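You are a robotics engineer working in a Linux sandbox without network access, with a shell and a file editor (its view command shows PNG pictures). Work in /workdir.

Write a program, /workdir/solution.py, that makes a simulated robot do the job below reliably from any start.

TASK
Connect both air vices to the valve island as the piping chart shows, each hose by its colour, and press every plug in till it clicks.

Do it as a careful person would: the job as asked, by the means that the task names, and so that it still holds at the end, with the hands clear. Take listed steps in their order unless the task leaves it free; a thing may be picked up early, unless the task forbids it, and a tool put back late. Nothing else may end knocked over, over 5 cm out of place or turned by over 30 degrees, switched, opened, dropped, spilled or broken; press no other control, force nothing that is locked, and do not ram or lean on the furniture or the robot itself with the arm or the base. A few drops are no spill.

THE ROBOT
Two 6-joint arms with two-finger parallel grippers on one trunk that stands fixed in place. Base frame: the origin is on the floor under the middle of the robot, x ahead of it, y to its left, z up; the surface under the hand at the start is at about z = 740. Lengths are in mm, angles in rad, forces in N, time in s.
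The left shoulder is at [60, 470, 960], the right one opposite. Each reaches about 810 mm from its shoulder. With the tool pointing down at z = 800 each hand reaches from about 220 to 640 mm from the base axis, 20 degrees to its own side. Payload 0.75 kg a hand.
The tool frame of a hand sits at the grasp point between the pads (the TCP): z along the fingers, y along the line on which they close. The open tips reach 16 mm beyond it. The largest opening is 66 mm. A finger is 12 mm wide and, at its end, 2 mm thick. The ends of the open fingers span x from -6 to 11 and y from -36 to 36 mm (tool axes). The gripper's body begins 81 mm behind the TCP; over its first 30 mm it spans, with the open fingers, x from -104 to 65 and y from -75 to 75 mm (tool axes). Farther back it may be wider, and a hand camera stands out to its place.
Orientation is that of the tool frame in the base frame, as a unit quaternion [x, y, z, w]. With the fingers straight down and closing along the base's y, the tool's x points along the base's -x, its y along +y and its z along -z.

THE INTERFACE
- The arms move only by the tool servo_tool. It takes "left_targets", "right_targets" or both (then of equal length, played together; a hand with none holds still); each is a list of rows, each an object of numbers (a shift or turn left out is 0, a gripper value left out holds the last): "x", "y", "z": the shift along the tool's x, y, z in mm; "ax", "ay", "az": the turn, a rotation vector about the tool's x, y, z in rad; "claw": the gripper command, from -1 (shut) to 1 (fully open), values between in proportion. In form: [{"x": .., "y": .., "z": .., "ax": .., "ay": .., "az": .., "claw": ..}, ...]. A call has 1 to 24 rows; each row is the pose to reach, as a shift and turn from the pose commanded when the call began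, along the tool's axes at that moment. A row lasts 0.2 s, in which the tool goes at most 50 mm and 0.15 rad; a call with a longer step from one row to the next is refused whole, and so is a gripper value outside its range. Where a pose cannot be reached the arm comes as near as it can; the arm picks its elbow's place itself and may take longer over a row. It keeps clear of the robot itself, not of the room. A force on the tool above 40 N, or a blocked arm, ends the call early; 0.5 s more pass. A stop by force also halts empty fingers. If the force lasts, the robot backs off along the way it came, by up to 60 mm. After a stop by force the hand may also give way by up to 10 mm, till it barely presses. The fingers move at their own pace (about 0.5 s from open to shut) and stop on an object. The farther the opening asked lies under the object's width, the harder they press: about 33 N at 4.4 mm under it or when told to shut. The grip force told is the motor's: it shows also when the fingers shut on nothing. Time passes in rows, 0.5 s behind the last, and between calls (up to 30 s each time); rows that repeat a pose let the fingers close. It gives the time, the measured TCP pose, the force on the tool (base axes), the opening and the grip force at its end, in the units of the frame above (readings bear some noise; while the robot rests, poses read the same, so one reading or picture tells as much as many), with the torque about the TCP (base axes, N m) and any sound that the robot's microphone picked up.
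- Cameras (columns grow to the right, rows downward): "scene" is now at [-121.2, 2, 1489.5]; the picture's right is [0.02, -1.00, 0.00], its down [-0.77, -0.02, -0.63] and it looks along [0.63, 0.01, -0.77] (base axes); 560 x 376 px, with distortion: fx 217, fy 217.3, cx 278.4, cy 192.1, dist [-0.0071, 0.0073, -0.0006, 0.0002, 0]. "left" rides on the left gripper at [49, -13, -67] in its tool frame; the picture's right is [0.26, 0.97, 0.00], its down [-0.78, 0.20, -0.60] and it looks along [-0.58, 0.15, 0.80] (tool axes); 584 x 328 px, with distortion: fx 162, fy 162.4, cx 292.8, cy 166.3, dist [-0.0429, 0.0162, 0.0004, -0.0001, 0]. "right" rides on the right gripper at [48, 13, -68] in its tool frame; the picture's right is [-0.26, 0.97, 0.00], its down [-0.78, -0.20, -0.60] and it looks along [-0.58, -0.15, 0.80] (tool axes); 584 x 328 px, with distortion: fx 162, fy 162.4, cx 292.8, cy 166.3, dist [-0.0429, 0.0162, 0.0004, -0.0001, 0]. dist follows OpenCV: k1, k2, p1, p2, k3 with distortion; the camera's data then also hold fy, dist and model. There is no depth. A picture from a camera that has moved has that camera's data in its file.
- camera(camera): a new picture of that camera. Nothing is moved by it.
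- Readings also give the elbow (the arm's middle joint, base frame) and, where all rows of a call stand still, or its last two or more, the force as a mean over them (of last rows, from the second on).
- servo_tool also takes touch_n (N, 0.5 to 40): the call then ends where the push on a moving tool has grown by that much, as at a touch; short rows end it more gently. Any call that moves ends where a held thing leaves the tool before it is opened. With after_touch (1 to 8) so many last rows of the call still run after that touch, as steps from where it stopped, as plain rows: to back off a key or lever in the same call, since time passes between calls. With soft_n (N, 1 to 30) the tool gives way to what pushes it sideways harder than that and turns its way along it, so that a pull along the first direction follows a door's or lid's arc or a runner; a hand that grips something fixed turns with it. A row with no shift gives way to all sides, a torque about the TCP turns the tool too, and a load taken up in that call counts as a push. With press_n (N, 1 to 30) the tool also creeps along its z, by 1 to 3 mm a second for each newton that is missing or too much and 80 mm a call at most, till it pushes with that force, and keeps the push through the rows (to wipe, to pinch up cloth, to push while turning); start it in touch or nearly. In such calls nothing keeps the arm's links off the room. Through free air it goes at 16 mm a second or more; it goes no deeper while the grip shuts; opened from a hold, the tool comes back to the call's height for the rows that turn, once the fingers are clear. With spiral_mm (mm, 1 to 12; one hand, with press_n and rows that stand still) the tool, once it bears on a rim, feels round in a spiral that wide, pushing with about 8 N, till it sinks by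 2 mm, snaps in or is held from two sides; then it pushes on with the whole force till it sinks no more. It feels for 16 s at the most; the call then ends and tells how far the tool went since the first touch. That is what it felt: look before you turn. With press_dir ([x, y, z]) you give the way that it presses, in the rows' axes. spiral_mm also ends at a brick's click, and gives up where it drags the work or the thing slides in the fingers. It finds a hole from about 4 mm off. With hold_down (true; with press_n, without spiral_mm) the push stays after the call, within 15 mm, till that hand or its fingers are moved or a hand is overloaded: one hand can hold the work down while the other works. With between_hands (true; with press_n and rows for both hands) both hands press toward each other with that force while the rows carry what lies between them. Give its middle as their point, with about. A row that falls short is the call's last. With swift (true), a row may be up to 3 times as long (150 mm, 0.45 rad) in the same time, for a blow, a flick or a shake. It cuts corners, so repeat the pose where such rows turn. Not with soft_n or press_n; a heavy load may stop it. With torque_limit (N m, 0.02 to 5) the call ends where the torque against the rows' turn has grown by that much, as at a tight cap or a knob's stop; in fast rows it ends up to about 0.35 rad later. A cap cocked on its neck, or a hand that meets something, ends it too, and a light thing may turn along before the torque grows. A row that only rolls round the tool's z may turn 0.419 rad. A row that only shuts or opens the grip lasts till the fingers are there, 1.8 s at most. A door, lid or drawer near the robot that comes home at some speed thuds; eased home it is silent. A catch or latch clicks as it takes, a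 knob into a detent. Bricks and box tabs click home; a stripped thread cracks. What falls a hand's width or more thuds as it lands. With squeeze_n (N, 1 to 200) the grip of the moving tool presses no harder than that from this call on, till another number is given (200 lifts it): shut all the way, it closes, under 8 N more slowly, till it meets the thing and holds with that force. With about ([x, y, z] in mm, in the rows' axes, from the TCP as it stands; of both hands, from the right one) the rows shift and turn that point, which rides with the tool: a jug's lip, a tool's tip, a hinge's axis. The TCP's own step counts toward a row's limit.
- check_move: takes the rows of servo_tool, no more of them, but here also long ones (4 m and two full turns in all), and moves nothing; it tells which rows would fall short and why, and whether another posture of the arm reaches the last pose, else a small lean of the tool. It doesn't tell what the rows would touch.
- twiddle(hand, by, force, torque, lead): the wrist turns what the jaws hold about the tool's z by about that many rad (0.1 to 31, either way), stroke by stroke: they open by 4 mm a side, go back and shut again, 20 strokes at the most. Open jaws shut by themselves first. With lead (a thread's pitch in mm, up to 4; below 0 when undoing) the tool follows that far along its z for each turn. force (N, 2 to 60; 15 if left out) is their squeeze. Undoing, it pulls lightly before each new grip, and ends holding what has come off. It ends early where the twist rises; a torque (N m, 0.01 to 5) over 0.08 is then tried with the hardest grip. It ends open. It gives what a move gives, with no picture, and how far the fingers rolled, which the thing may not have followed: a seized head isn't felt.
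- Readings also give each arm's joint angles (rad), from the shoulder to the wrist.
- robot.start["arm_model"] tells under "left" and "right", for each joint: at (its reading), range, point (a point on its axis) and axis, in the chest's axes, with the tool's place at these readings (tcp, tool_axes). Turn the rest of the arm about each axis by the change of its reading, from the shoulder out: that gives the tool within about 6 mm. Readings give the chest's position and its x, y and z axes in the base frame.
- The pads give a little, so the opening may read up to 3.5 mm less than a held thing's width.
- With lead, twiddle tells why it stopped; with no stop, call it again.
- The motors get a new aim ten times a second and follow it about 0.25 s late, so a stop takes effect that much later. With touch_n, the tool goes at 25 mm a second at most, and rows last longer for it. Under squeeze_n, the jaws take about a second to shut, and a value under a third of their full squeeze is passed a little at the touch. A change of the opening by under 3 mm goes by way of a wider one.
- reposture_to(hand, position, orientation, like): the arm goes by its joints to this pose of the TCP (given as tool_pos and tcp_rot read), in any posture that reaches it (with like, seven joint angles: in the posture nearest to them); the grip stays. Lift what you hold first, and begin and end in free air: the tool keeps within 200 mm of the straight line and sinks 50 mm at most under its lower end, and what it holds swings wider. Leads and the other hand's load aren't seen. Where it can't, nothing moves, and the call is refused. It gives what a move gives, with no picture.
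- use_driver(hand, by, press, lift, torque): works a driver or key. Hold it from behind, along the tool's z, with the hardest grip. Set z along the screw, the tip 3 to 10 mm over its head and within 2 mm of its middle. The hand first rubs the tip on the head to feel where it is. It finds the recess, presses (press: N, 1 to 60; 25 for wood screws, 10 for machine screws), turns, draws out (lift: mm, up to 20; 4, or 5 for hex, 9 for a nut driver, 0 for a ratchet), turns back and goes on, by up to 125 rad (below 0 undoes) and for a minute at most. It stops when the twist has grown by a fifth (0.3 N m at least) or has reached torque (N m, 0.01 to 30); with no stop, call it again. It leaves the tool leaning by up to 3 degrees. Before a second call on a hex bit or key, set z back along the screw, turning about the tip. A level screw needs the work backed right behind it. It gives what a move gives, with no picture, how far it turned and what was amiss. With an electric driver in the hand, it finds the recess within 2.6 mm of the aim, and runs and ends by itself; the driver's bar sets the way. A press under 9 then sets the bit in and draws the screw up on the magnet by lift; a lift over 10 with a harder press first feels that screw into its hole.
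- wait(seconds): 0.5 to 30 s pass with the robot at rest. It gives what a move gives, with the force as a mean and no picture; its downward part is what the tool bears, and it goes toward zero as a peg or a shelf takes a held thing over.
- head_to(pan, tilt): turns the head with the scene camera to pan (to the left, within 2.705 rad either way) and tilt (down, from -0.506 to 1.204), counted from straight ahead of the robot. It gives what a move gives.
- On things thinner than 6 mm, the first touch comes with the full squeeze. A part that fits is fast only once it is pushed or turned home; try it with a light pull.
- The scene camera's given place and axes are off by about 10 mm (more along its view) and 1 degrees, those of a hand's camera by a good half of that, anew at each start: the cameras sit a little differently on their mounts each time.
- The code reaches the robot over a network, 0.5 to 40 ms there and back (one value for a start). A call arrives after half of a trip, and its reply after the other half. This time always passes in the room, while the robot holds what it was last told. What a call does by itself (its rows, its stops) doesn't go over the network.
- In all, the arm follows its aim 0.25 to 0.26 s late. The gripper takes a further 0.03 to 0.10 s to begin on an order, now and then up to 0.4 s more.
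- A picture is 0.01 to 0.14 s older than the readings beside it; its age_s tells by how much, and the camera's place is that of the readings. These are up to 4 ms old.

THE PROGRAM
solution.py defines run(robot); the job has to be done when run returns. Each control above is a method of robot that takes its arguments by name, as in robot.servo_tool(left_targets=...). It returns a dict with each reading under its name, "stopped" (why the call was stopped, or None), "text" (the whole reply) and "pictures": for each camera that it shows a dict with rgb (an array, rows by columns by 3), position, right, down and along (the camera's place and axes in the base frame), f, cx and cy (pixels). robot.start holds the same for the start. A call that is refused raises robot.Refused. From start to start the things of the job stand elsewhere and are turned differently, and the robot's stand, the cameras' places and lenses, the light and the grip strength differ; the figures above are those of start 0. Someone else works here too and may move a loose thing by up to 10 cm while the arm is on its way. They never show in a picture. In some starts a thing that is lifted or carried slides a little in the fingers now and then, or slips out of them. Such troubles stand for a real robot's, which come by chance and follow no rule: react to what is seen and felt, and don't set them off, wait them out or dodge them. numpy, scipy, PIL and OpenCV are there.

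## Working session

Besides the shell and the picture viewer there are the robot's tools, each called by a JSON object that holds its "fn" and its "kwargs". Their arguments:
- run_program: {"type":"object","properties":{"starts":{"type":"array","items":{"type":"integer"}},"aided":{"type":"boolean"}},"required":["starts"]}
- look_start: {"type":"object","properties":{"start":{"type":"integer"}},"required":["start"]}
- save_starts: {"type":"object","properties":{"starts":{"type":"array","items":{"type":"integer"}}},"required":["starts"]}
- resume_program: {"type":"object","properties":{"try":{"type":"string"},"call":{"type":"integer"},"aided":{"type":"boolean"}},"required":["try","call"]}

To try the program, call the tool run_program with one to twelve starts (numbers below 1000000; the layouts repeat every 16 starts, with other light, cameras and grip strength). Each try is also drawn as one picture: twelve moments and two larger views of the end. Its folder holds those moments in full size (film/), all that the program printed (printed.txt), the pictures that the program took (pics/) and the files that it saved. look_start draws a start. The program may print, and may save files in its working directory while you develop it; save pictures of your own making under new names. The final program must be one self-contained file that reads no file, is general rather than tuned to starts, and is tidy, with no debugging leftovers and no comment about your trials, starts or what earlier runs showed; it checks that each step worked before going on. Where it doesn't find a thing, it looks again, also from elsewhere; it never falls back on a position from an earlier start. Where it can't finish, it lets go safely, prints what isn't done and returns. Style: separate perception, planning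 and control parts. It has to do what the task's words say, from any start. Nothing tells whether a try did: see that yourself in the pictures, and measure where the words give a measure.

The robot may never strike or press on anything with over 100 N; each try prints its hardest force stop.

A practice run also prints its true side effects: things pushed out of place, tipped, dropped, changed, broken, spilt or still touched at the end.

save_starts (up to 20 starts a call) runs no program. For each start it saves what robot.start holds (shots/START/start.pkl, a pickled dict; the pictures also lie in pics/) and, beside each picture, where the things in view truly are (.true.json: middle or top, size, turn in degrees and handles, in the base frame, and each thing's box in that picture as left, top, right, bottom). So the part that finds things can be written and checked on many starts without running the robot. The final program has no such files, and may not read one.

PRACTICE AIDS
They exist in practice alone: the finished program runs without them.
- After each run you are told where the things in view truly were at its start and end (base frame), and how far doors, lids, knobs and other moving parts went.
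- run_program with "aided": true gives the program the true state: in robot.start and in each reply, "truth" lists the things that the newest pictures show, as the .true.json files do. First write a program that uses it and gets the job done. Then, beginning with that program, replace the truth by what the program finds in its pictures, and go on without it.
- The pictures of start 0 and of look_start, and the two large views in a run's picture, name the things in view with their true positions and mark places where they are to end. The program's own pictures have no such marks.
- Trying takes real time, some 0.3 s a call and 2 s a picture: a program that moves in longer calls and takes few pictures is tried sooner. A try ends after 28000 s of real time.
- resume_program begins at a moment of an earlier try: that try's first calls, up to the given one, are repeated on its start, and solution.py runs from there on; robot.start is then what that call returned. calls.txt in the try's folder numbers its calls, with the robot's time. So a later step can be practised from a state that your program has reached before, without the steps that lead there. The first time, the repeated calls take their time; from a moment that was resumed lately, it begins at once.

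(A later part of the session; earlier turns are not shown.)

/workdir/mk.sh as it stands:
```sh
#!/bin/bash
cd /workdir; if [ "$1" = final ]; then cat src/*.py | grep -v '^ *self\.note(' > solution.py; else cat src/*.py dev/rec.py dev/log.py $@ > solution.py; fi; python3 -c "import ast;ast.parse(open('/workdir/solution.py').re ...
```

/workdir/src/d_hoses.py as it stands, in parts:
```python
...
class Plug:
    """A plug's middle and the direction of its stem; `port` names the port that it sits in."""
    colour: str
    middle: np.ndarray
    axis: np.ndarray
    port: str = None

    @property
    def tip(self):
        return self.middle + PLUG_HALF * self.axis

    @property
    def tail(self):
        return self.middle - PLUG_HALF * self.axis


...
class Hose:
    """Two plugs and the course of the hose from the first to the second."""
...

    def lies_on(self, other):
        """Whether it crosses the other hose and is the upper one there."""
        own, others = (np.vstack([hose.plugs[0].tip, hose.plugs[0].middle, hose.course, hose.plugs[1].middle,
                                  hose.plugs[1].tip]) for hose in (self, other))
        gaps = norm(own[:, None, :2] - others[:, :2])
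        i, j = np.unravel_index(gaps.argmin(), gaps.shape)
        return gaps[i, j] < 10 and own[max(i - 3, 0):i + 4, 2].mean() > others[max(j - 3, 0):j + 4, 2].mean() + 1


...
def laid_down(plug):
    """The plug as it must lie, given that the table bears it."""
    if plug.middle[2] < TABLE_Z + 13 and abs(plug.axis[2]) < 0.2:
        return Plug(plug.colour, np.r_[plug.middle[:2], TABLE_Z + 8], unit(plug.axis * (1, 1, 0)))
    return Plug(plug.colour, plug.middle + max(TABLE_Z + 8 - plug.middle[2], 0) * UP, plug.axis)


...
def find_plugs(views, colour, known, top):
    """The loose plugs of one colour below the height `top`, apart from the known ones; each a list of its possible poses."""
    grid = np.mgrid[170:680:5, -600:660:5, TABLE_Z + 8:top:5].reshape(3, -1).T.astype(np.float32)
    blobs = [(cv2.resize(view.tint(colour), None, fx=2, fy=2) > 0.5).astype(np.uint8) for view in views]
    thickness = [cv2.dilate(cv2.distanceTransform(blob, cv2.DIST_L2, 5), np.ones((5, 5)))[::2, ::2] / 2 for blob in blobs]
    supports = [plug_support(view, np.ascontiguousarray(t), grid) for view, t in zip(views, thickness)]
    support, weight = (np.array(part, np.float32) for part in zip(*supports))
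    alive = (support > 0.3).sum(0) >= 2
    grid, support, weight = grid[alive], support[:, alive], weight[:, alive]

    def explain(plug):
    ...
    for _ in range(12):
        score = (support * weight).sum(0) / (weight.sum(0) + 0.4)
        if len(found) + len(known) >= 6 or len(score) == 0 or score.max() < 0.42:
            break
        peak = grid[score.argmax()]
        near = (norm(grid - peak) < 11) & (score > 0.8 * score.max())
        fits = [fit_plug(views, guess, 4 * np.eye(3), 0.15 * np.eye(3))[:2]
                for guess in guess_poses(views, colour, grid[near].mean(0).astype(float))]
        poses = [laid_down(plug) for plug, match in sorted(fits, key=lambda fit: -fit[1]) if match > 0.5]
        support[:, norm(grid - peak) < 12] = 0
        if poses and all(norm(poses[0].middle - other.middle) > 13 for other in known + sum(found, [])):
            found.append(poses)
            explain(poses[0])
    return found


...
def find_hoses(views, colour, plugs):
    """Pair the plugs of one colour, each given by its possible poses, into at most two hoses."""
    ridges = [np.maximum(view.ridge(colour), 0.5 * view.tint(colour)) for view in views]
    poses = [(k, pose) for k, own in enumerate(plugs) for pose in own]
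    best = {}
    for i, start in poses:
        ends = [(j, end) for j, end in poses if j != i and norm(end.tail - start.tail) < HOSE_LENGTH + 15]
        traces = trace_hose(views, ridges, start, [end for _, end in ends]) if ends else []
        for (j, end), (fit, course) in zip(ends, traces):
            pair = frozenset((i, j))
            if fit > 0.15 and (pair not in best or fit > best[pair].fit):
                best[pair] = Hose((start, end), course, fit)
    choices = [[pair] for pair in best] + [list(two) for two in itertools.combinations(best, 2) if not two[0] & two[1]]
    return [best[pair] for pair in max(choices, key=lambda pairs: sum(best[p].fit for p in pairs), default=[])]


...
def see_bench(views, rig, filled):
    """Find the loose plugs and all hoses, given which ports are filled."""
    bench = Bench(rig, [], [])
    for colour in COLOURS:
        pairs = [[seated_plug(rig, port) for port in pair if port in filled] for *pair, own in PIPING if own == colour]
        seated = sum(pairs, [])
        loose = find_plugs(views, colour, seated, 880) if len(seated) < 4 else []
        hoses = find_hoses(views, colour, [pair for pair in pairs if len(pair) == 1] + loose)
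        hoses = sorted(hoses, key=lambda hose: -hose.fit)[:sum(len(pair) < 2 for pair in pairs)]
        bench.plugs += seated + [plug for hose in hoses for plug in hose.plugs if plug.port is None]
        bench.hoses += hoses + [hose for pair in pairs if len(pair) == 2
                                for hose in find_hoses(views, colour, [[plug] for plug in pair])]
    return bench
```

```bash
cd /workdir && cat src/h_control.py src/i_job.py dev/log.py dev/rec.py
```

```text
# ======================================================================================
# Control
# ======================================================================================

class Trouble(Exception):
    """A step did not go as planned."""


class Arm:
    """Drives one arm. Postures given to it are true ones; it allows for the errors of its readings."""
    # How far each joint trails its command for friction, and how far it gives per N m.
    PLAY = rad([0.25, 1.25, 0.7, 0.4, 0.45, 0.45])
    GIVE = rad([0.15, 0.32, 0.25, 0.8, 0.55, 0.8])

    def __init__(self, robot, hand):
        self.robot, self.hand = robot, hand
        self.mount = None
        self.offsets = np.zeros(6)
        self.opening = 66.0
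        self.clicked = False
        self.leads = {}
        self._read(robot.start)
        self.command = self.motors

    def calibrate(self, mount):
        self.mount, self.offsets = mount, mount.offsets

    @property
    def posture(self):
        return self.motors + self.offsets

    @property
    def pose(self):
        return forward(self.hand, self.posture)

    def posture_for(self, tcp, axes):
        q = inverse(self.hand, tcp, axes)
        if q is None:
            raise Trouble(f'the {self.hand} arm cannot reach {tcp.round()}')
        return q

    def _read(self, reply):
        """Take in a reply; the joint readings are coarse, so the tool's pose sharpens them."""
        q = np.delete(np.array(reply[f'{self.hand}_joint angles'], float), 2)
        tcp, axes = forward(self.hand, q)
        told_axes = Rotation.from_quat(reply[f'{self.hand}_tcp_rot']).as_matrix()
        miss = np.r_[reply[f'{self.hand}_tool_pos'] - tcp, 100 * rotvec(told_axes @ axes.T)]
        slope = jacobian(self.hand, q) * np.repeat([1, 100], 3)[:, None]
        self.motors = q + np.linalg.solve(slope.T @ slope + 200 ** 2 * np.eye(6), slope.T @ miss)
        self.width = reply[f'{self.hand}_width']
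        self.clicked |= any('heard' in line and ('snap' in line or 'click' in line) for line in reply['text'].splitlines())

    def _call(self, control, **arguments):
        try:
            reply = control(**arguments)
        except self.robot.Refused as refusal:
            raise Trouble(f'a move of the {self.hand} arm was refused: {refusal}') from None
        self._read(reply)
        return reply['stopped']

    def _servo(self, commands, **options):
        """Play up to 24 postures of the motors; return why the call stopped, if it did."""
        start, axes = forward(self.hand, self.command)
        rows = []
        for q in commands:
            tcp, turned = forward(self.hand, q)
            values = np.r_[(tcp - start) @ axes, rotvec(axes.T @ turned), self.opening / 33 - 1]
            rows.append(dict(zip(('x', 'y', 'z', 'ax', 'ay', 'az', 'claw'), values.tolist())))
        stopped = self._call(self.robot.servo_tool, **{f'{self.hand}_targets': rows}, **options)
        self.command = self.motors if stopped or options else commands[-1]
        return stopped

    def _play(self, commands, shift, turn, rest=1):
        steps = subdivide(self.hand, [self.command] + list(commands), shift, turn)
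        steps += [steps[-1]] * rest
        for first in range(0, len(steps), 24):
            stopped = self._servo(steps[first:first + 24])
            if stopped:
                raise Trouble(f'the {self.hand} arm was stopped: {stopped}')

    def jump(self, q):
        """Go to a posture through free air by the robot's own joint move, which also resets the command."""
        command = q - self.offsets
        tcp, axes = forward(self.hand, command)
        stopped = self._call(self.robot.reposture_to, hand=self.hand, position=tcp.tolist(),
                             orientation=Rotation.from_matrix(axes).as_quat().tolist(),
                             like=np.insert(command, 2, 0).tolist())
        self.command = self.motors if stopped else command

    def follow(self, path, gently=False):
        self._play([q - self.offsets for q in path], *((24, 0.09) if gently else (40, 0.13)))

    def _rates(self, direction):
        """How the joints turn for a small move of the tool in a direction."""
        slope = jacobian(self.hand, self.posture) * np.repeat([1, 300], 3)[:, None]
        return slope.T @ np.linalg.solve(slope @ slope.T + 25 * np.eye(6), np.r_[direction, 0, 0, 0])

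    def settle(self, q, direction, tolerance):
        """Reach a posture closely, with every joint leaning on its friction as for a move in `direction`.

        Each try backs off and comes again, so the joints trail alike and the command can lead by that much.
        """
        sense = np.where(self._rates(direction) >= 0, 1.0, -1.0)
        goal = forward(self.hand, q)[0]
        for _ in range(6):
            aim = q - self.offsets + self.leads.get(tuple(sense), 0.7 * sense * self.PLAY)
            self._play([aim - share * sense * self.PLAY for share in (2.2, 2.2, 1.2, 0.5, 0.2, 0)], 30, 0.1)
            self.leads[tuple(sense)] = np.clip(aim - self.motors, -3 * self.PLAY - 0.01, 3 * self.PLAY + 0.01)
            if norm(self.pose[0] - goal) < tolerance:
                break
        return norm(self.pose[0] - goal)

    def advance(self, q):
        """Go on to a posture nearby with the lead that the command now has."""
        self._play([self.command + q - self.posture], 5, 0.05, rest=2)

    def set_opening(self, opening):
        self.opening = opening
        self._play([self.command], 10, 0.1, rest=2)

    def relax(self):
        """Stop pressing on whatever the hand touches."""
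        self._play([self.motors], 10, 0.1)

    def feel_for_bore(self, radius):
        """Lower the held plug and feel round in a spiral till it sinks."""
        down = self.pose[1].T @ -UP
        self._servo([self.command] * 4, press_n=6, press_dir=down.tolist(), spiral_mm=radius)

    def press_down(self, forces, travel):
        """Press straight down with growing force till a click is heard or the tool has gone too far."""
        start, q, place = self.command, self.posture, self.pose[0]
        per_newton = self.GIVE * (jacobian(self.hand, q)[:3].T @ -UP) / 1000 + self._rates(-UP) / 6
        for force in forces:
            if self.clicked or norm(self.pose[0] - place) > travel or self._servo([start + force * per_newton] * 3):
                break

    def view(self, holding=False):
        picture = self.robot.camera(camera=self.hand)['pictures'][self.hand]
        view = View(self.hand, picture, self.motors, self.width, holding)
        return view.locate(self.mount or view.told_mount())


# ======================================================================================
# The job
# ======================================================================================

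class Job:
    """Pipes the hoses one plug at a time: look, choose a step, take the plug, press it home."""
    ROUNDS = 26

    def __init__(self, robot):
        self.robot = robot
        self.arms = {hand: Arm(robot, hand) for hand in SIDE}
        self.head = self.bench = None
        self.views, self.filled, self.setbacks = [], set(), []
        self.trail = []

    def scene_view(self):
        view = View('scene', self.robot.camera(camera='scene')['pictures']['scene'])
        return view.locate(self.head or view.told_mount())

    def tour(self, spots, shift=(0, 0, 0)):
        """Take a view from each spot with each hand's camera."""
        views = []
        for hand, arm in self.arms.items():
            for q in (lookout(hand, spot, shift) for spot in spots):
                if q is not None:
                    arm.follow([q])
                    views.append(arm.view())
            arm.follow([lookout(hand, PARK)])
        return views

    def survey(self):
        """Look at the rig from many sides, to calibrate the cameras and find the ports."""
        for hand, arm in self.arms.items():
            arm.jump(lookout(hand, PARK))
        self.robot.head_to(pan=0.0, tilt=0.9)
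        views = [self.scene_view()]
        for shift in ((0, 0, 0), (20, 40, 20), (-20, -40, 30)):
            views += self.tour(SURVEY, shift)
            calibration = Calibration(views)
            for track in feature_tracks(views):
                calibration.add(track)
            calibration.solve((20, 8, 3, 1.2))
            rig = find_rig(calibration)
            self.note('survey', calibration=calibration)
            if rig is not None and all(calibration.support(hand) > 100 for hand in SIDE):
                break
        else:
            raise Trouble('the ports were not found')
        self.head = calibration.mount('scene')
        for hand, arm in self.arms.items():
            arm.calibrate(calibration.mount(hand))
        self.bench = Bench(rig, [], [])

    def look(self, thoroughly):
        """Find the plugs and hoses anew, from further spots too if anything is in doubt."""
        rig = self.bench.rig
        self.views = [self.scene_view()] + self.tour(LOOKOUTS)
        if not thoroughly and all(shows_plug(self.views, rig, port) for port in self.filled):
            self.bench = see_bench(self.views, rig, self.filled)
            if self.bench.is_clear():
                return
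        self.views += self.tour(MORE_LOOKOUTS)
        self.filled = {port for port in self.filled if shows_plug(self.views, rig, port)}
        self.bench = see_bench(self.views, rig, self.filled)

    def go(self, arm, goal, obstacles):
        arm.follow(route(arm.hand, arm.posture, goal, obstacles, arm.opening))

    def park(self, arm):
        park = lookout(arm.hand, PARK)
        self.go(arm, park, Obstacles(self.bench))
        arm.opening = 66.0
        arm.follow([park])
        arm.jump(park)

    def aim(self, plug, grip, views, obstacles):
        """Measure the plug again with a new close view, and adjust the grip."""
        plug, _, match = fit_plug(views, plug, 4 * np.eye(3), 0.15 * np.eye(3))
        reversed_match = fit_plug(views, replace(plug, axis=-plug.axis), 4 * np.eye(3), 0.15 * np.eye(3))[2]
        self.note('aim', plug=plug, match=match, other=reversed_match)
        if match < max(0.6, reversed_match - 0.03):
            raise Trouble('the plug does not lie as it was seen')
        plug = laid_down(plug)
        grip = adjusted_grip(grip, plug, obstacles)
        if grip is None:
            raise Trouble('the plug cannot be gripped as it lies')
        return plug, grip

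    def approach(self, arm, step):
        """Bring the open hand near a step's plug, checking on the way; return the plug and the grip as they then are."""
        plug, grip = step.plug, step.grip
        obstacles, all_round = Obstacles(self.bench, plug), Obstacles(self.bench)
        if not grip.on_hose:
            self.go(arm, side_view(grip, plug, all_round), all_round)
            self.views.append(arm.view())
            plug, grip = self.aim(plug, grip, self.views, obstacles)
        arm.opening = grip.opening
        self.go(arm, arm.posture_for(*grip.pose(STAND_OFF)), obstacles)
        if not grip.on_hose:
            arm.settle(arm.posture_for(*grip.pose(25)), -grip.lift, 6.0)
            self.views.append(arm.view())
            plug, grip = self.aim(plug, grip, self.views, obstacles)
        return plug, grip

    def take(self, arm, plug, grip):
        """Grip and lift a plug; return it in tool axes."""
        arm.settle(arm.posture_for(*grip.pose(20)), -grip.lift, 1.0)
        arm.advance(arm.posture_for(*grip.pose(-2 if grip.reach < FULL_REACH else 0)))
        self.note('down', arm=arm, grip=grip)
        arm.set_opening(0.0)
        tcp, axes = arm.pose
        held = Plug(plug.colour, (plug.middle - tcp) @ axes * (1, 0, 1), unit(plug.axis @ axes * (1, 0, 1)))
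        self.note('shut', arm=arm, held=held)
        thinnest, thickest = (2, 2 * HOSE_RADIUS + 1) if grip.on_hose else (HELD_WIDTHS[0] - 1, HELD_WIDTHS[1] + 2)
        if not thinnest < arm.width < thickest:
            raise Trouble(f'the fingers shut to {arm.width} mm, so the grip has missed')
        self.trail = [arm.posture_for(*grip.pose(away)) for away in (4, 25, STAND_OFF)]
        arm.follow(self.trail[1:], gently=True)
        return held

    def carry(self, arm, path):
        if path is None:
            raise Trouble('there is no way on with this grip')
        self.trail += path
        arm.follow(path, gently=True)

    def check_hold(self, arm, held):
        """Measure how the plug sits between the fingers; return that and the view."""
        if arm.width < HELD_WIDTHS[0] - 2:
            raise Trouble('the plug has slipped out of the fingers')
        view = arm.view(holding=True)
        held, match = fit_held_plug(view, held)
        self.note('hold', arm=arm, held=held, match=match)
        if match < 0.5:
            raise Trouble('the plug does not sit in the fingers as it should')
        return held, view

    def insert(self, arm, step, grip, held):
        """Carry the held plug to its port, feel for the bore, and press it in till it clicks."""
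        ports = self.bench.rig.ports
        mouth = ports[step.port]
        self.carry(arm, carry_path(arm.hand, grip.pose(STAND_OFF), held, mouth, step.heading, step.far_plug,
                                   Obstacles(self.bench, step.plug, step.port, step.hose)))

        def posture(height, back=0.0):
            return arm.posture_for(*port_pose(held, mouth, step.heading, height, back))

        for radius in (4, 5, 6):
            views = []
            for height in (30, 15):
                arm.settle(posture(height), -UP, 4.0)
                held, view = self.check_hold(arm, held)
                views.append(view)
            mouth = ports[step.port] + row_offset(views, [ports[port] for port in ports if port not in self.filled])
            self.note('mouth', port=step.port, mouth=mouth)
            arm.settle(posture(6), -UP, 0.7)
            self.note('over', arm=arm, held=held, mouth=mouth)
            arm.clicked = False
            arm.feel_for_bore(radius)
            self.note('felt', arm=arm, held=held, mouth=mouth)
            tcp, axes = arm.pose
            tip = tcp + axes @ held.tip - mouth
            if norm(tip[:2]) < 7 and 3 < -tip[2] < STEM_DEPTH + 4:
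                arm.press_down((8, 14, 18, 22, 26), STEM_DEPTH)
                self.note('pressed', arm=arm, held=held, mouth=mouth)
            if arm.clicked:
                break
            tcp, axes = arm.pose
            arm.follow([arm.posture_for(tcp + 25 * UP, axes), posture(HOVER)], gently=True)
        else:
            raise Trouble('the plug did not click home')
        self.filled.add(step.port)
        self.trail = []
        print(f'A {held.colour} plug has clicked into {step.port}.')
        arm.relax()
        arm.set_opening(RELEASE_OPENING)
        tcp, axes = arm.pose
        arm.follow([arm.posture_for(tcp - 25 * axes[:, 2], axes), posture(25, 50), posture(HOVER, 90)], gently=True)

    def shift(self, arm, step, plug, grip):
        """Lay the lifted plug down at its new place."""
        path = shift_path(grip, plug, step.place, Obstacles(self.bench, step.plug, carried=step.hose))
        self.carry(arm, path)
        self.trail = []
        arm.set_opening(grip.opening)
        arm.follow(path[:-5:-1])

    def let_go(self, arm):
        """Take what the hand still holds back along its trail to where it lay, and open the fingers."""
        trail, self.trail = self.trail, []
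        try:
            arm.relax()
            if trail and arm.width > 2:
                nearest = np.argmin([norm(forward(arm.hand, q)[0] - arm.pose[0]) for q in trail])
                arm.follow(trail[nearest::-1], gently=True)
        except Trouble as trouble:
            print(f'Setback: {trouble}.')
        arm.set_opening(max(arm.opening, RELEASE_OPENING))

    def do(self, step):
        """Carry out a step and park the hand; return whether the step went as planned."""
        arm, done = self.arms[step.grip.hand], True
        try:
            plug, grip = self.approach(arm, step)
            held = self.take(arm, plug, grip)
            if step.port:
                self.insert(arm, step, grip, held)
            else:
                self.shift(arm, step, plug, grip)
        except Trouble as trouble:
            print(f'Setback: {trouble}.')
            self.setbacks.append((arm.hand, step.plug.middle))
            self.let_go(arm)
            done = False
        self.park(arm)
        return done

    def pipe(self):
        """Work till every port is seen filled, or till nothing more can be done."""
        smooth, idle = True, 0
        for _ in range(self.ROUNDS):
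            try:
                if not smooth:
                    for arm in self.arms.values():
                        self.park(arm)
                self.look(thoroughly=not smooth)
                self.note('look')
                if len(self.filled) == len(PORTS):
                    return
                step = Planner(self.bench, self.setbacks).next_step()
                self.note('step', step=step)
                idle = idle + 1 if step is None else 0
                if idle > 2:
                    return
                smooth = step is not None and self.do(step)
            except Trouble as trouble:
                print(f'Setback: {trouble}.')
                smooth = False

    def report(self):
        missing = [f'{a} to {b} ({colour})' for a, b, colour in PIPING if not {a, b} <= self.filled]
        print('Not done: ' + ', '.join(missing) + '.' if missing else 'All four hoses are connected.')


def run(robot):
    job = Job(robot)
    try:
        job.survey()
        job.pipe()
    except Trouble as trouble:
        print(f'Stopped: {trouble}.')
    job.report()


# ---- development only: notes, with the truth where it is given
def _truth_plugs(T):
    if not T: return []
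    ends=[np.array(e) for t in T if 'air hose' in t['name'] for e in t['corners']]; out=[]
    for t in T:
        if 'plug' in t['name']: out.append((t['name'].split()[0],np.array(t['centre']),t['tilt']))
    return out
def _near(job,p):
    T=[t for t in _truth_plugs(job.robot.truth) if t[0]==p.colour]
    if not T: return ''
    t=min(T,key=lambda t:norm(t[1]-p.middle)); return f' true{t[1]} tilt {t[2]}'
def _tilt(a): return round(float(np.degrees(np.arccos(abs(a[2])))))
def _note(job,what,arm=None,plug=None,match=None,held=None,mouth=None,step=None,grip=None,port=None,other=None,calibration=None):
    r=job.robot; o=f"[{r.calls} p{r.n-1} t{r.last['t']:.0f}] {what}"
    if calibration is not None: o+=f' support {[calibration.support(h) for h in calibration.names]}'
    if what=='look':
        o+=f' views {len(job.views)} seated '+str([round(float(mean_over_views(job.views,[v.tint(seated_plug(job.bench.rig,p).colour) for v in job.views],seated_plug(job.bench.rig,p).middle[None])[0]),2) for p in PORTS if p in job.filled])
        pickle.dump(dict(nv=len(job.views),rig=(job.bench.rig.middle,job.bench.rig.axes,job.bench.rig.ports),filled=set(job.filled),mounts={k:(m.place,m.axes,m.offsets) for k,m in [('scene',job.head)]+[(h,a.mount) for h,a in job.arms.items()]},n=r.n,calls=r.calls,setbacks=job.setbacks),open(f'state{r.n:03d}.pk','wb'))
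        o+=' '+' | '.join(h.plugs[0].colour[0]+f'{h.fit:.2f} '+' '.join(p.port or f'{p.middle.round().astype(int)}{_tilt(p.axis)}' for p in h.plugs) for h in job.bench.hoses)
    if step is not None: o+=f" {step.plug.colour} {step.plug.middle.round()} -> {step.port or step.place.middle.round()} {step.grip.hand}{' HOSE' if step.grip.on_hose else ''} lean {np.degrees(step.grip.lean):.0f} side {step.grip.side} w {step.grip.opening} reach {step.grip.reach:.1f} heading {np.degrees(step.heading):.0f} cost {step.cost:.1f}"
    if plug is not None: o+=f' {plug.middle} tilt {_tilt(plug.axis)} ax {plug.axis}'+_near(job,plug)
    if grip is not None: o+=f' err(tool) {(arm.pose[0]-grip.tcp)@grip.axes} dz {(arm.pose[0]-grip.tcp)[2]:.1f} reach {grip.reach:.1f} lean {np.degrees(grip.lean):.0f}'
    if held is not None:
        tcp,axes=arm.pose; w=Plug(held.colour,tcp+axes@held.middle,axes@held.axis)
        if mouth is None: o+=f' held {held.middle} lean {np.degrees(np.arctan2(held.axis[2],held.axis[0])):.1f} y {held.axis[1]:.2f}'+(f' world {w.middle} tilt {_tilt(w.axis)}'+_near(job,w) if what=='hold' else '')
        else:
            hd=frame(UP,axes[:,2]); o+=f' tip-mouth(fwd,left,up) {(w.tip-mouth)@hd} tilt {_tilt(w.axis)}'
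    if port is not None: o+=f' shift {mouth-job.bench.rig.ports[port]} at {mouth}'
    if match is not None: o+=f' match {match:.2f}'+(f' rev {other:.2f}' if other is not None else '')
    if arm is not None: o+=f' w {arm.width}'
    if what in('felt','pressed'): o+=f" F {r.last[arm.hand+'_ft_force']} click {arm.clicked} "+' '.join(x[:75] for x in r.last['text'].split('\n') if x.startswith(('stopped in','the ')))
    print(o)
Job.note=_note
_run=run
def run(robot):
    _run(Rec(robot))


# ---- development only: records every call
import pickle, time
np.set_printoptions(suppress=True, linewidth=220, precision=2)
class Rec:
    def __init__(s, robot):
        s.r = robot; s.start = robot.start; s.Refused = robot.Refused; s.n = 0; s.last = dict(robot.start); s.calls = 0; s.truth = robot.start.get('truth'); s.tag = ''
    def __getattr__(s, name):
        f = getattr(s.r, name)
        def g(**kw):
            res = f(**kw); s.calls += 1
            s.last.update({k: v for k, v in res.items() if k not in ('pictures',)})
            odd=[x for x in res.get('text','').split('\n') if ('heard' in x or 'short' in x or 'reach' in x or 'force' in x.lower() and 'stop' in x.lower()) and 'stops so far' not in x]
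            if odd and name!='camera': print('    call',s.calls,name,odd)
            if name == 'camera':
                d = dict(res['pictures'][kw['camera']]); d['cam'] = kw['camera']; d['call'] = s.calls; d['tag'] = s.tag
                d['reading'] = {k: v for k, v in s.last.items() if k not in ('pictures', 'text', 'arm_model', 'truth')}; d['truth'] = s.truth = res.get('truth')
                pickle.dump(d, open(f'p{s.n:03d}.pkl', 'wb')); s.n += 1
            return res
        return g
```

```bash
cd /workdir && cat dev/dv.py dev/x4.py dev/x5.py; ls runs; df -h /workdir /tmp | cat
```

```text
import glob,pickle,sys,time,os
import numpy as np,cv2
np.set_printoptions(suppress=True,linewidth=220,precision=2)
def rundir(st): return glob.glob(f'/workdir/runs/01[12]_start{st}')[0]
def pk(d,i): return pickle.load(open(f'{d}/p{i:03d}.pkl','rb'))
def allpk(d): return [pickle.load(open(f,'rb')) for f in sorted(glob.glob(d+'/p[0-9][0-9][0-9].pkl'))]
def mont(ims,cols,sc=1,out='/workdir/v/a.png',names=None):
    ims=[cv2.resize(np.ascontiguousarray(i if i.ndim==3 else np.dstack([i]*3)),None,fx=sc,fy=sc,interpolation=cv2.INTER_CUBIC if sc>=1 else cv2.INTER_AREA) for i in ims]
    H=max(i.shape[0] for i in ims); W=max(i.shape[1] for i in ims); g=np.zeros(((len(ims)+cols-1)//cols*H,cols*W,3),np.uint8)
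    for k,i in enumerate(ims):
        cv2.putText(i,str(names[k] if names else k),(3,12),0,0.45,(0,255,0),1); g[k//cols*H:k//cols*H+i.shape[0],k%cols*W:k%cols*W+i.shape[1]]=i
    cv2.imwrite(out,g[:,:,::-1])
def src(*names):
    return ''.join(open(f).read() for f in sorted(glob.glob('/workdir/src/*.py')) if not names or os.path.basename(f)[0] in names)
def motor(r,h):
    q=np.delete(np.array(r[h+'_joint angles']),2); p,R=forward(h,q); J=jacobian(h,q); w=np.array([1,1,1,100,100,100.])
    e=np.r_[np.array(r[h+'_tool_pos'])-p,rotvec(Rotation.from_quat(r[h+'_tcp_rot']).as_matrix()@R.T)]
    A=J*w[:,None]; return q+np.linalg.solve(A.T@A+200**2*np.eye(6),A.T@(e*w))
def mkview(d):
    h=d['cam']; v=View(h,d,motor(d['reading'],h),d['reading'][h+'_width']) if h in SIDE else View(h,d); v.d=d; return v
def plugsof(ds):
    P={}
    for d in ds:
        T=d['truth']; ends=[np.array(e) for t in T if 'air hose' in t['name'] for e in t['corners']]
        for t in T:
            if 'plug' in t['name'] and ends:
                c=np.array(t['centre']); e=min(ends,key=lambda e:abs(np.linalg.norm(e-c)-23))
                if abs(np.linalg.norm(e-c)-23)<2.5: P[tuple(c)]=(t['name'].split()[0],c,(c-e)/np.linalg.norm(c-e))
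    return list(P.values())
def calib(st):
    views=[mkview(d) for d in allpk(rundir(st))]; c=Calibration(views)
    for t in pickle.load(open(f'/tmp/tr{st}.pk','rb')): c.add(t)
    c.solve((20,8,3,1.2)); return c
def calib2(st):
    views=[mkview(d) for d in allpk(rundir(st))]; c=Calibration(views); c.state,m,A,P=pickle.load(open(f'/tmp/cal{st}.pk','rb')); c._place_views(); return c,Rig(m,A,P)
def ang(a,b): return np.degrees(np.arccos(np.clip(a@b,-1,1)))
def crop(v,p,plugs,sz=150,mm=55,tint=None):
    c=v.project(p); r=max(int(mm*v.focal[0]/max(v.depth(p),30)),8); k=sz/(2*r)
    M=np.array([[k,0,sz/2-k*c[0]],[0,k,sz/2-k*c[1]]]); src_=v.rgb if tint is None else np.dstack([(v.tint(tint)*255*(0.4+0.6*v.clear())).astype(np.uint8)]*3)
    im=cv2.warpAffine(src_,M,(sz,sz),flags=cv2.INTER_CUBIC)
    for pl,col in plugs:
        B=frame(pl.axis,np.array([.3,.5,.8])); a=np.linspace(0,2*np.pi,24); ring=np.c_[np.cos(a),np.sin(a)]@B[:,:2].T
        for (s0,s1),rad_ in ((PLUG_BODY,PLUG_RADIUS),((PLUG_BODY[1],23),3)):
            P=np.r_[pl.middle+s0*pl.axis+rad_*ring,pl.middle+s1*pl.axis+rad_*ring]; uv=v.project(P)*k+M[:,2]
            cv2.polylines(im,[cv2.convexHull(np.round(uv*8).astype(np.int32))],True,col,1,cv2.LINE_AA,3)
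    return im
def state(d,n=None):
    fs=sorted(glob.glob(d+'/state*.pk')); S=pickle.load(open(fs[0] if n is None else f'{d}/state{n:03d}.pk','rb'))
    S['rig']=Rig(*S['rig']); S['mounts']={k:Mount(*m) for k,m in S['mounts'].items()}; return S
def rview(d,i,S,holding=False):
    v=mkview(pk(d,i)); v.holding=holding; return v.locate(S['mounts'][v.name])
exec(open('/workdir/dev/dv.py').read()); exec(src('a','b','c','d','e','f','g'))
d='/workdir/runs/013_start2'
for n in (34,47,63,76,92,105,118):
    t0=time.time(); S=state(d,n); vs=[rview(d,j,S) for j in range(n-9,n)]; b=see_bench(vs,S['rig'],S['filled']); t1=time.time()
    P=Planner(b,[]); print(n,b.is_clear(),[shows_plug(vs,b.rig,p) for p in PORTS])
    for h in b.hoses:
        print('   ',h.plugs[0].colour,round(h.fit,2),[(p.port or (p.middle.round(),p.axis,P.turn(h,p,o))) for p,o in (h.plugs,h.plugs[::-1])])
    s=P.next_step(); print('  =>',s and (s.plug.middle.round(),s.port or s.place.middle.round(),round(s.cost,1),s.grip.hand,s.grip.on_hose,s.grip.tcp.round(),s.grip.side),round(t1-t0,1),round(time.time()-t1,1))
exec(open('/workdir/dev/dv.py').read()); exec(src('a','b','c','d','e','f','g'))
d='/workdir/runs/013_start2'
_f=fit_plug
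def fit_plug(*a,**k):
    r=_f(*a,**k); print('     fit',r[0].colour,r[0].middle.round(),r[0].axis,round(r[1],2)); return r
import cProfile,pstats
n=63; S=state(d,n); vs=[rview(d,j,S) for j in range(n-9,n)]
cProfile.run("b=see_bench(vs,S['rig'],S['filled'])",'/tmp/prof'); pstats.Stats('/tmp/prof').sort_stats('cumtime').print_stats(12)
002_start1
003_start2
004_start2
004_start5
005_start2
006_start2
007_start2
008_start2
009_start2
010_start2
011_start0
011_start1
011_start2
011_start3
011_start4
011_start5
011_start6
011_start7
012_start10
012_start11
012_start12
012_start13
012_start14
012_start15
012_start8
012_start9
013_start1
013_start2
Filesystem      Size  Used Avail Use% Mounted on
/dev/vda        252G  2.7G   79G   4% /
/dev/vda        252G  2.7G   79G   4% /
```

```bash
cd /workdir && python3 - <<'E'
import re
p='src/d_hoses.py'; s=open(p).read()
s=s.replace('''    """A plug's middle and the direction of its stem; `port` names the port that it sits in."""
    colour: str
    middle: np.ndarray
    axis: np.ndarray
    port: str = None
''','''    """A plug's middle and the direction of its stem, the port that it sits in, and how doubtful its sighting is."""
    colour: str
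    middle: np.ndarray
    axis: np.ndarray
    port: str = None
    doubt: float = 0.0
''')
s=s.replace('''    def lies_on(self, other):''','''    @property
    def merit(self):
        return self.fit - sum(plug.doubt for plug in self.plugs)

    def lies_on(self, other):''')
s=s.replace("grid = np.mgrid[170:680:5, -600:660:5,","grid = np.mgrid[170:680:5, -590:595:5,")
s=s.replace('''        poses = [laid_down(plug) for plug, match in sorted(fits, key=lambda fit: -fit[1]) if match > 0.5]''',
'''        poses = [replace(laid_down(plug), doubt=0.5 * max(0.85 - match, 0))
                 for plug, match in sorted(fits, key=lambda fit: -fit[1]) if match > 0.5]''')
s=s.replace('''            pair = frozenset((i, j))
            if fit > 0.15 and (pair not in best or fit > best[pair].fit):
                best[pair] = Hose((start, end), course, fit)''','''            pair, hose = frozenset((i, j)), Hose((start, end), course, fit)
            if fit > 0.15 and (pair not in best or hose.merit > best[pair].merit):
                best[pair] = hose''')
s=s.replace("sum(best[p].fit for p in pairs)","sum(best[p].merit for p in pairs)")
s=s.replace("hoses = sorted(hoses, key=lambda hose: -hose.fit)","hoses = sorted(hoses, key=lambda hose: -hose.merit)")
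open(p,'w').write(s)
E
python3 dev/x4.py; ./mk.sh
```

```text
34 True [np.False_, np.False_, np.False_, np.False_, np.False_, np.False_, np.False_, np.False_]
    blue 0.78 [(array([254., 178., 748.]), array([ 0.03,  1.  , -0.  ]), (False, np.True_, True)), (array([ 230., -247.,  748.]), array([-0.06, -1.  , -0.  ]), (False, np.True_, True))]
    blue 0.78 [(array([ 270., -131.,  748.]), array([-0.39, -0.92,  0.  ]), (False, np.True_, True)), (array([342., 282., 748.]), array([-0.08,  1.  , -0.  ]), (False, np.True_, True))]
    yellow 0.73 [(array([ 321., -210.,  748.]), array([-0.14, -0.99,  0.  ]), (True, np.True_, True)), (array([314., 213., 748.]), array([-0.11,  0.99, -0.  ]), (True, np.True_, True))]
    yellow 0.72 [(array([ 393., -175.,  748.]), array([ 0.01, -1.  , -0.  ]), (False, np.True_, True)), (array([400., 249., 748.]), array([ 0.02,  1.  , -0.  ]), (False, np.True_, True))]
  => (array([400., 249., 748.]), 'OPEN 1', np.float64(2.7), 'left', False, array([400., 241., 756.]), array([-0.01,  0.  ,  1.  ])) 6.2 3.0
47 True [np.True_, np.False_, np.False_, np.False_, np.False_, np.False_, np.False_, np.False_]
    blue 0.79 [(array([ 270., -131.,  748.]), array([-0.39, -0.92,  0.  ]), (False, np.True_, True)), (array([342., 282., 748.]), array([-0.08,  1.  , -0.  ]), (False, np.True_, True))]
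    blue 0.75 [(array([ 230., -247.,  748.]), array([-0.06, -1.  , -0.  ]), (False, np.True_, True)), (array([254., 178., 748.]), array([ 0.04,  1.  , -0.  ]), (False, np.True_, True))]
    yellow 0.74 [(array([314., 213., 748.]), array([-0.11,  0.99, -0.  ]), (True, np.True_, True)), (array([ 321., -210.,  748.]), array([-0.14, -0.99,  0.  ]), (True, np.True_, True))]
    yellow 0.71 [(array([412., 101., 757.]), array([-0.64, -0.35, -0.68]), (False, np.True_, False)), 'OPEN 1']
  => (array([412., 101., 757.]), 'B1', np.float64(1.9), 'left', False, array([414., 103., 766.]), array([-0.64, -0.25,  0.73])) 5.8 0.3
63 True [np.True_, np.False_, np.False_, np.False_, np.False_, np.False_, np.False_, np.False_]
    blue 0.78 [(array([342., 283., 748.]), array([-0.07,  1.  , -0.  ]), (False, np.True_, True)), (array([ 270., -131.,  748.]), array([-0.39, -0.92,  0.  ]), (False, np.True_, True))]
    blue 0.77 [(array([254., 179., 748.]), array([0.04, 1.  , 0.  ]), (False, np.True_, True)), (array([ 230., -247.,  748.]), array([-0.06, -1.  , -0.  ]), (False, np.True_, True))]
    yellow 0.74 [(array([314., 214., 748.]), array([-0.11,  0.99, -0.  ]), (True, np.True_, True)), (array([ 321., -210.,  748.]), array([-0.13, -0.99, -0.  ]), (True, np.True_, True))]
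    yellow 0.63 [(array([527.,  49., 798.]), array([-0.18, -0.83, -0.53]), (False, np.False_, False)), 'OPEN 1']
  => (array([527.,  49., 798.]), array([369., 118., 755.]), np.float64(3.4), 'left', True, array([537., 103., 842.]), array([-0.55, -0.47,  0.69])) 6.9 0.6
76 True [np.True_, np.False_, np.False_, np.False_, np.False_, np.False_, np.False_, np.True_]
    blue 0.8 [(array([378., 213., 748.]), array([-0.,  1., -0.]), (False, np.True_, True)), (array([ 272., -190.,  748.]), array([-0.47, -0.88, -0.  ]), (False, np.True_, True))]
    blue 0.76 [(array([ 231., -248.,  748.]), array([-0.06, -1.  ,  0.  ]), (False, np.True_, True)), (array([255., 178., 748.]), array([ 0.04,  1.  , -0.  ]), (False, np.True_, True))]
    yellow 0.74 [(array([339.,   2., 753.]), array([-0.71,  0.52, -0.47]), (True, np.True_, False)), 'OPEN 2']
    yellow 0.63 [(array([527.,  49., 799.]), array([-0.2 , -0.83, -0.52]), (False, np.False_, False)), 'OPEN 1']
  => (array([527.,  49., 799.]), array([368., 119., 755.]), np.float64(3.7), 'left', True, array([538., 103., 841.]), array([-0.49, -0.49,  0.72])) 7.7 0.7
92 True [np.True_, np.False_, np.False_, np.False_, np.False_, np.False_, np.False_, np.True_]
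    blue 0.77 [(array([254., 178., 748.]), array([0.05, 1.  , 0.  ]), (False, np.True_, True)), (array([ 230., -247.,  748.]), array([-0.06, -1.  ,  0.  ]), (False, np.True_, True))]
    blue 0.64 [(array([ 578., -105.,  755.]), array([ 0.45, -0.83, -0.33]), (True, np.False_, True)), (array([408., 267., 748.]), array([-0.31,  0.95, -0.  ]), (True, np.True_, True))]
    yellow 0.66 ['OPEN 2', (array([507.,  67., 801.]), array([-0.29,  0.58, -0.76]), (False, np.False_, False))]
    yellow 0.63 [(array([526.,  50., 800.]), array([-0.22, -0.82, -0.52]), (True, np.False_, False)), 'OPEN 1']
  => (array([507.,  67., 801.]), array([355.,   3., 760.]), np.float64(3.2), 'left', True, array([524.,  25., 859.]), array([-0.59,  0.56,  0.58])) 10.2 0.9
105 False [np.True_, np.False_, np.False_, np.False_, np.False_, np.False_, np.False_, np.True_]
    blue 0.77 [(array([301., -52., 748.]), array([-0.34, -0.94, -0.  ]), (False, np.True_, True)), (array([479., 324., 795.]), array([0.6 , 0.71, 0.37]), (False, np.False_, True))]
    yellow 0.64 ['OPEN 2', (array([508.,  67., 801.]), array([-0.38,  0.57, -0.72]), (False, np.False_, False))]
    yellow 0.63 [(array([526.,  49., 800.]), array([-0.24, -0.81, -0.53]), (True, np.False_, False)), 'OPEN 1']
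  => (array([508.,  67., 801.]), array([356.,   3., 760.]), np.float64(3.3), 'left', True, array([531.,  28., 855.]), array([-0.39,  0.63,  0.67])) 13.2 0.9
118 True [np.True_, np.False_, np.False_, np.False_, np.False_, np.False_, np.True_, np.True_]
    blue 0.61 [(array([569., -93., 760.]), array([ 0.4 , -0.86, -0.31]), (True, np.False_, True)), (array([394., 274., 748.]), array([-0.24,  0.97, -0.  ]), (True, np.True_, True))]
    blue 0.63 ['CLAMP 2', (array([443., 156., 755.]), array([-0.05,  0.91, -0.41]), (False, np.True_, False))]
    yellow 0.61 [(array([525.,  49., 800.]), array([-0.38, -0.83, -0.41]), (True, np.False_, False)), 'OPEN 1']
    yellow 0.58 [(array([506.,  66., 800.]), array([ 0.07,  0.73, -0.67]), (False, np.False_, False)), 'OPEN 2']
  => (array([506.,  66., 800.]), array([355.,   2., 759.]), np.float64(6.2), 'right', True, array([524.,  31., 849.]), array([-0.73,  0.02,  0.68])) 8.8 0.8
1869 solution.py
```

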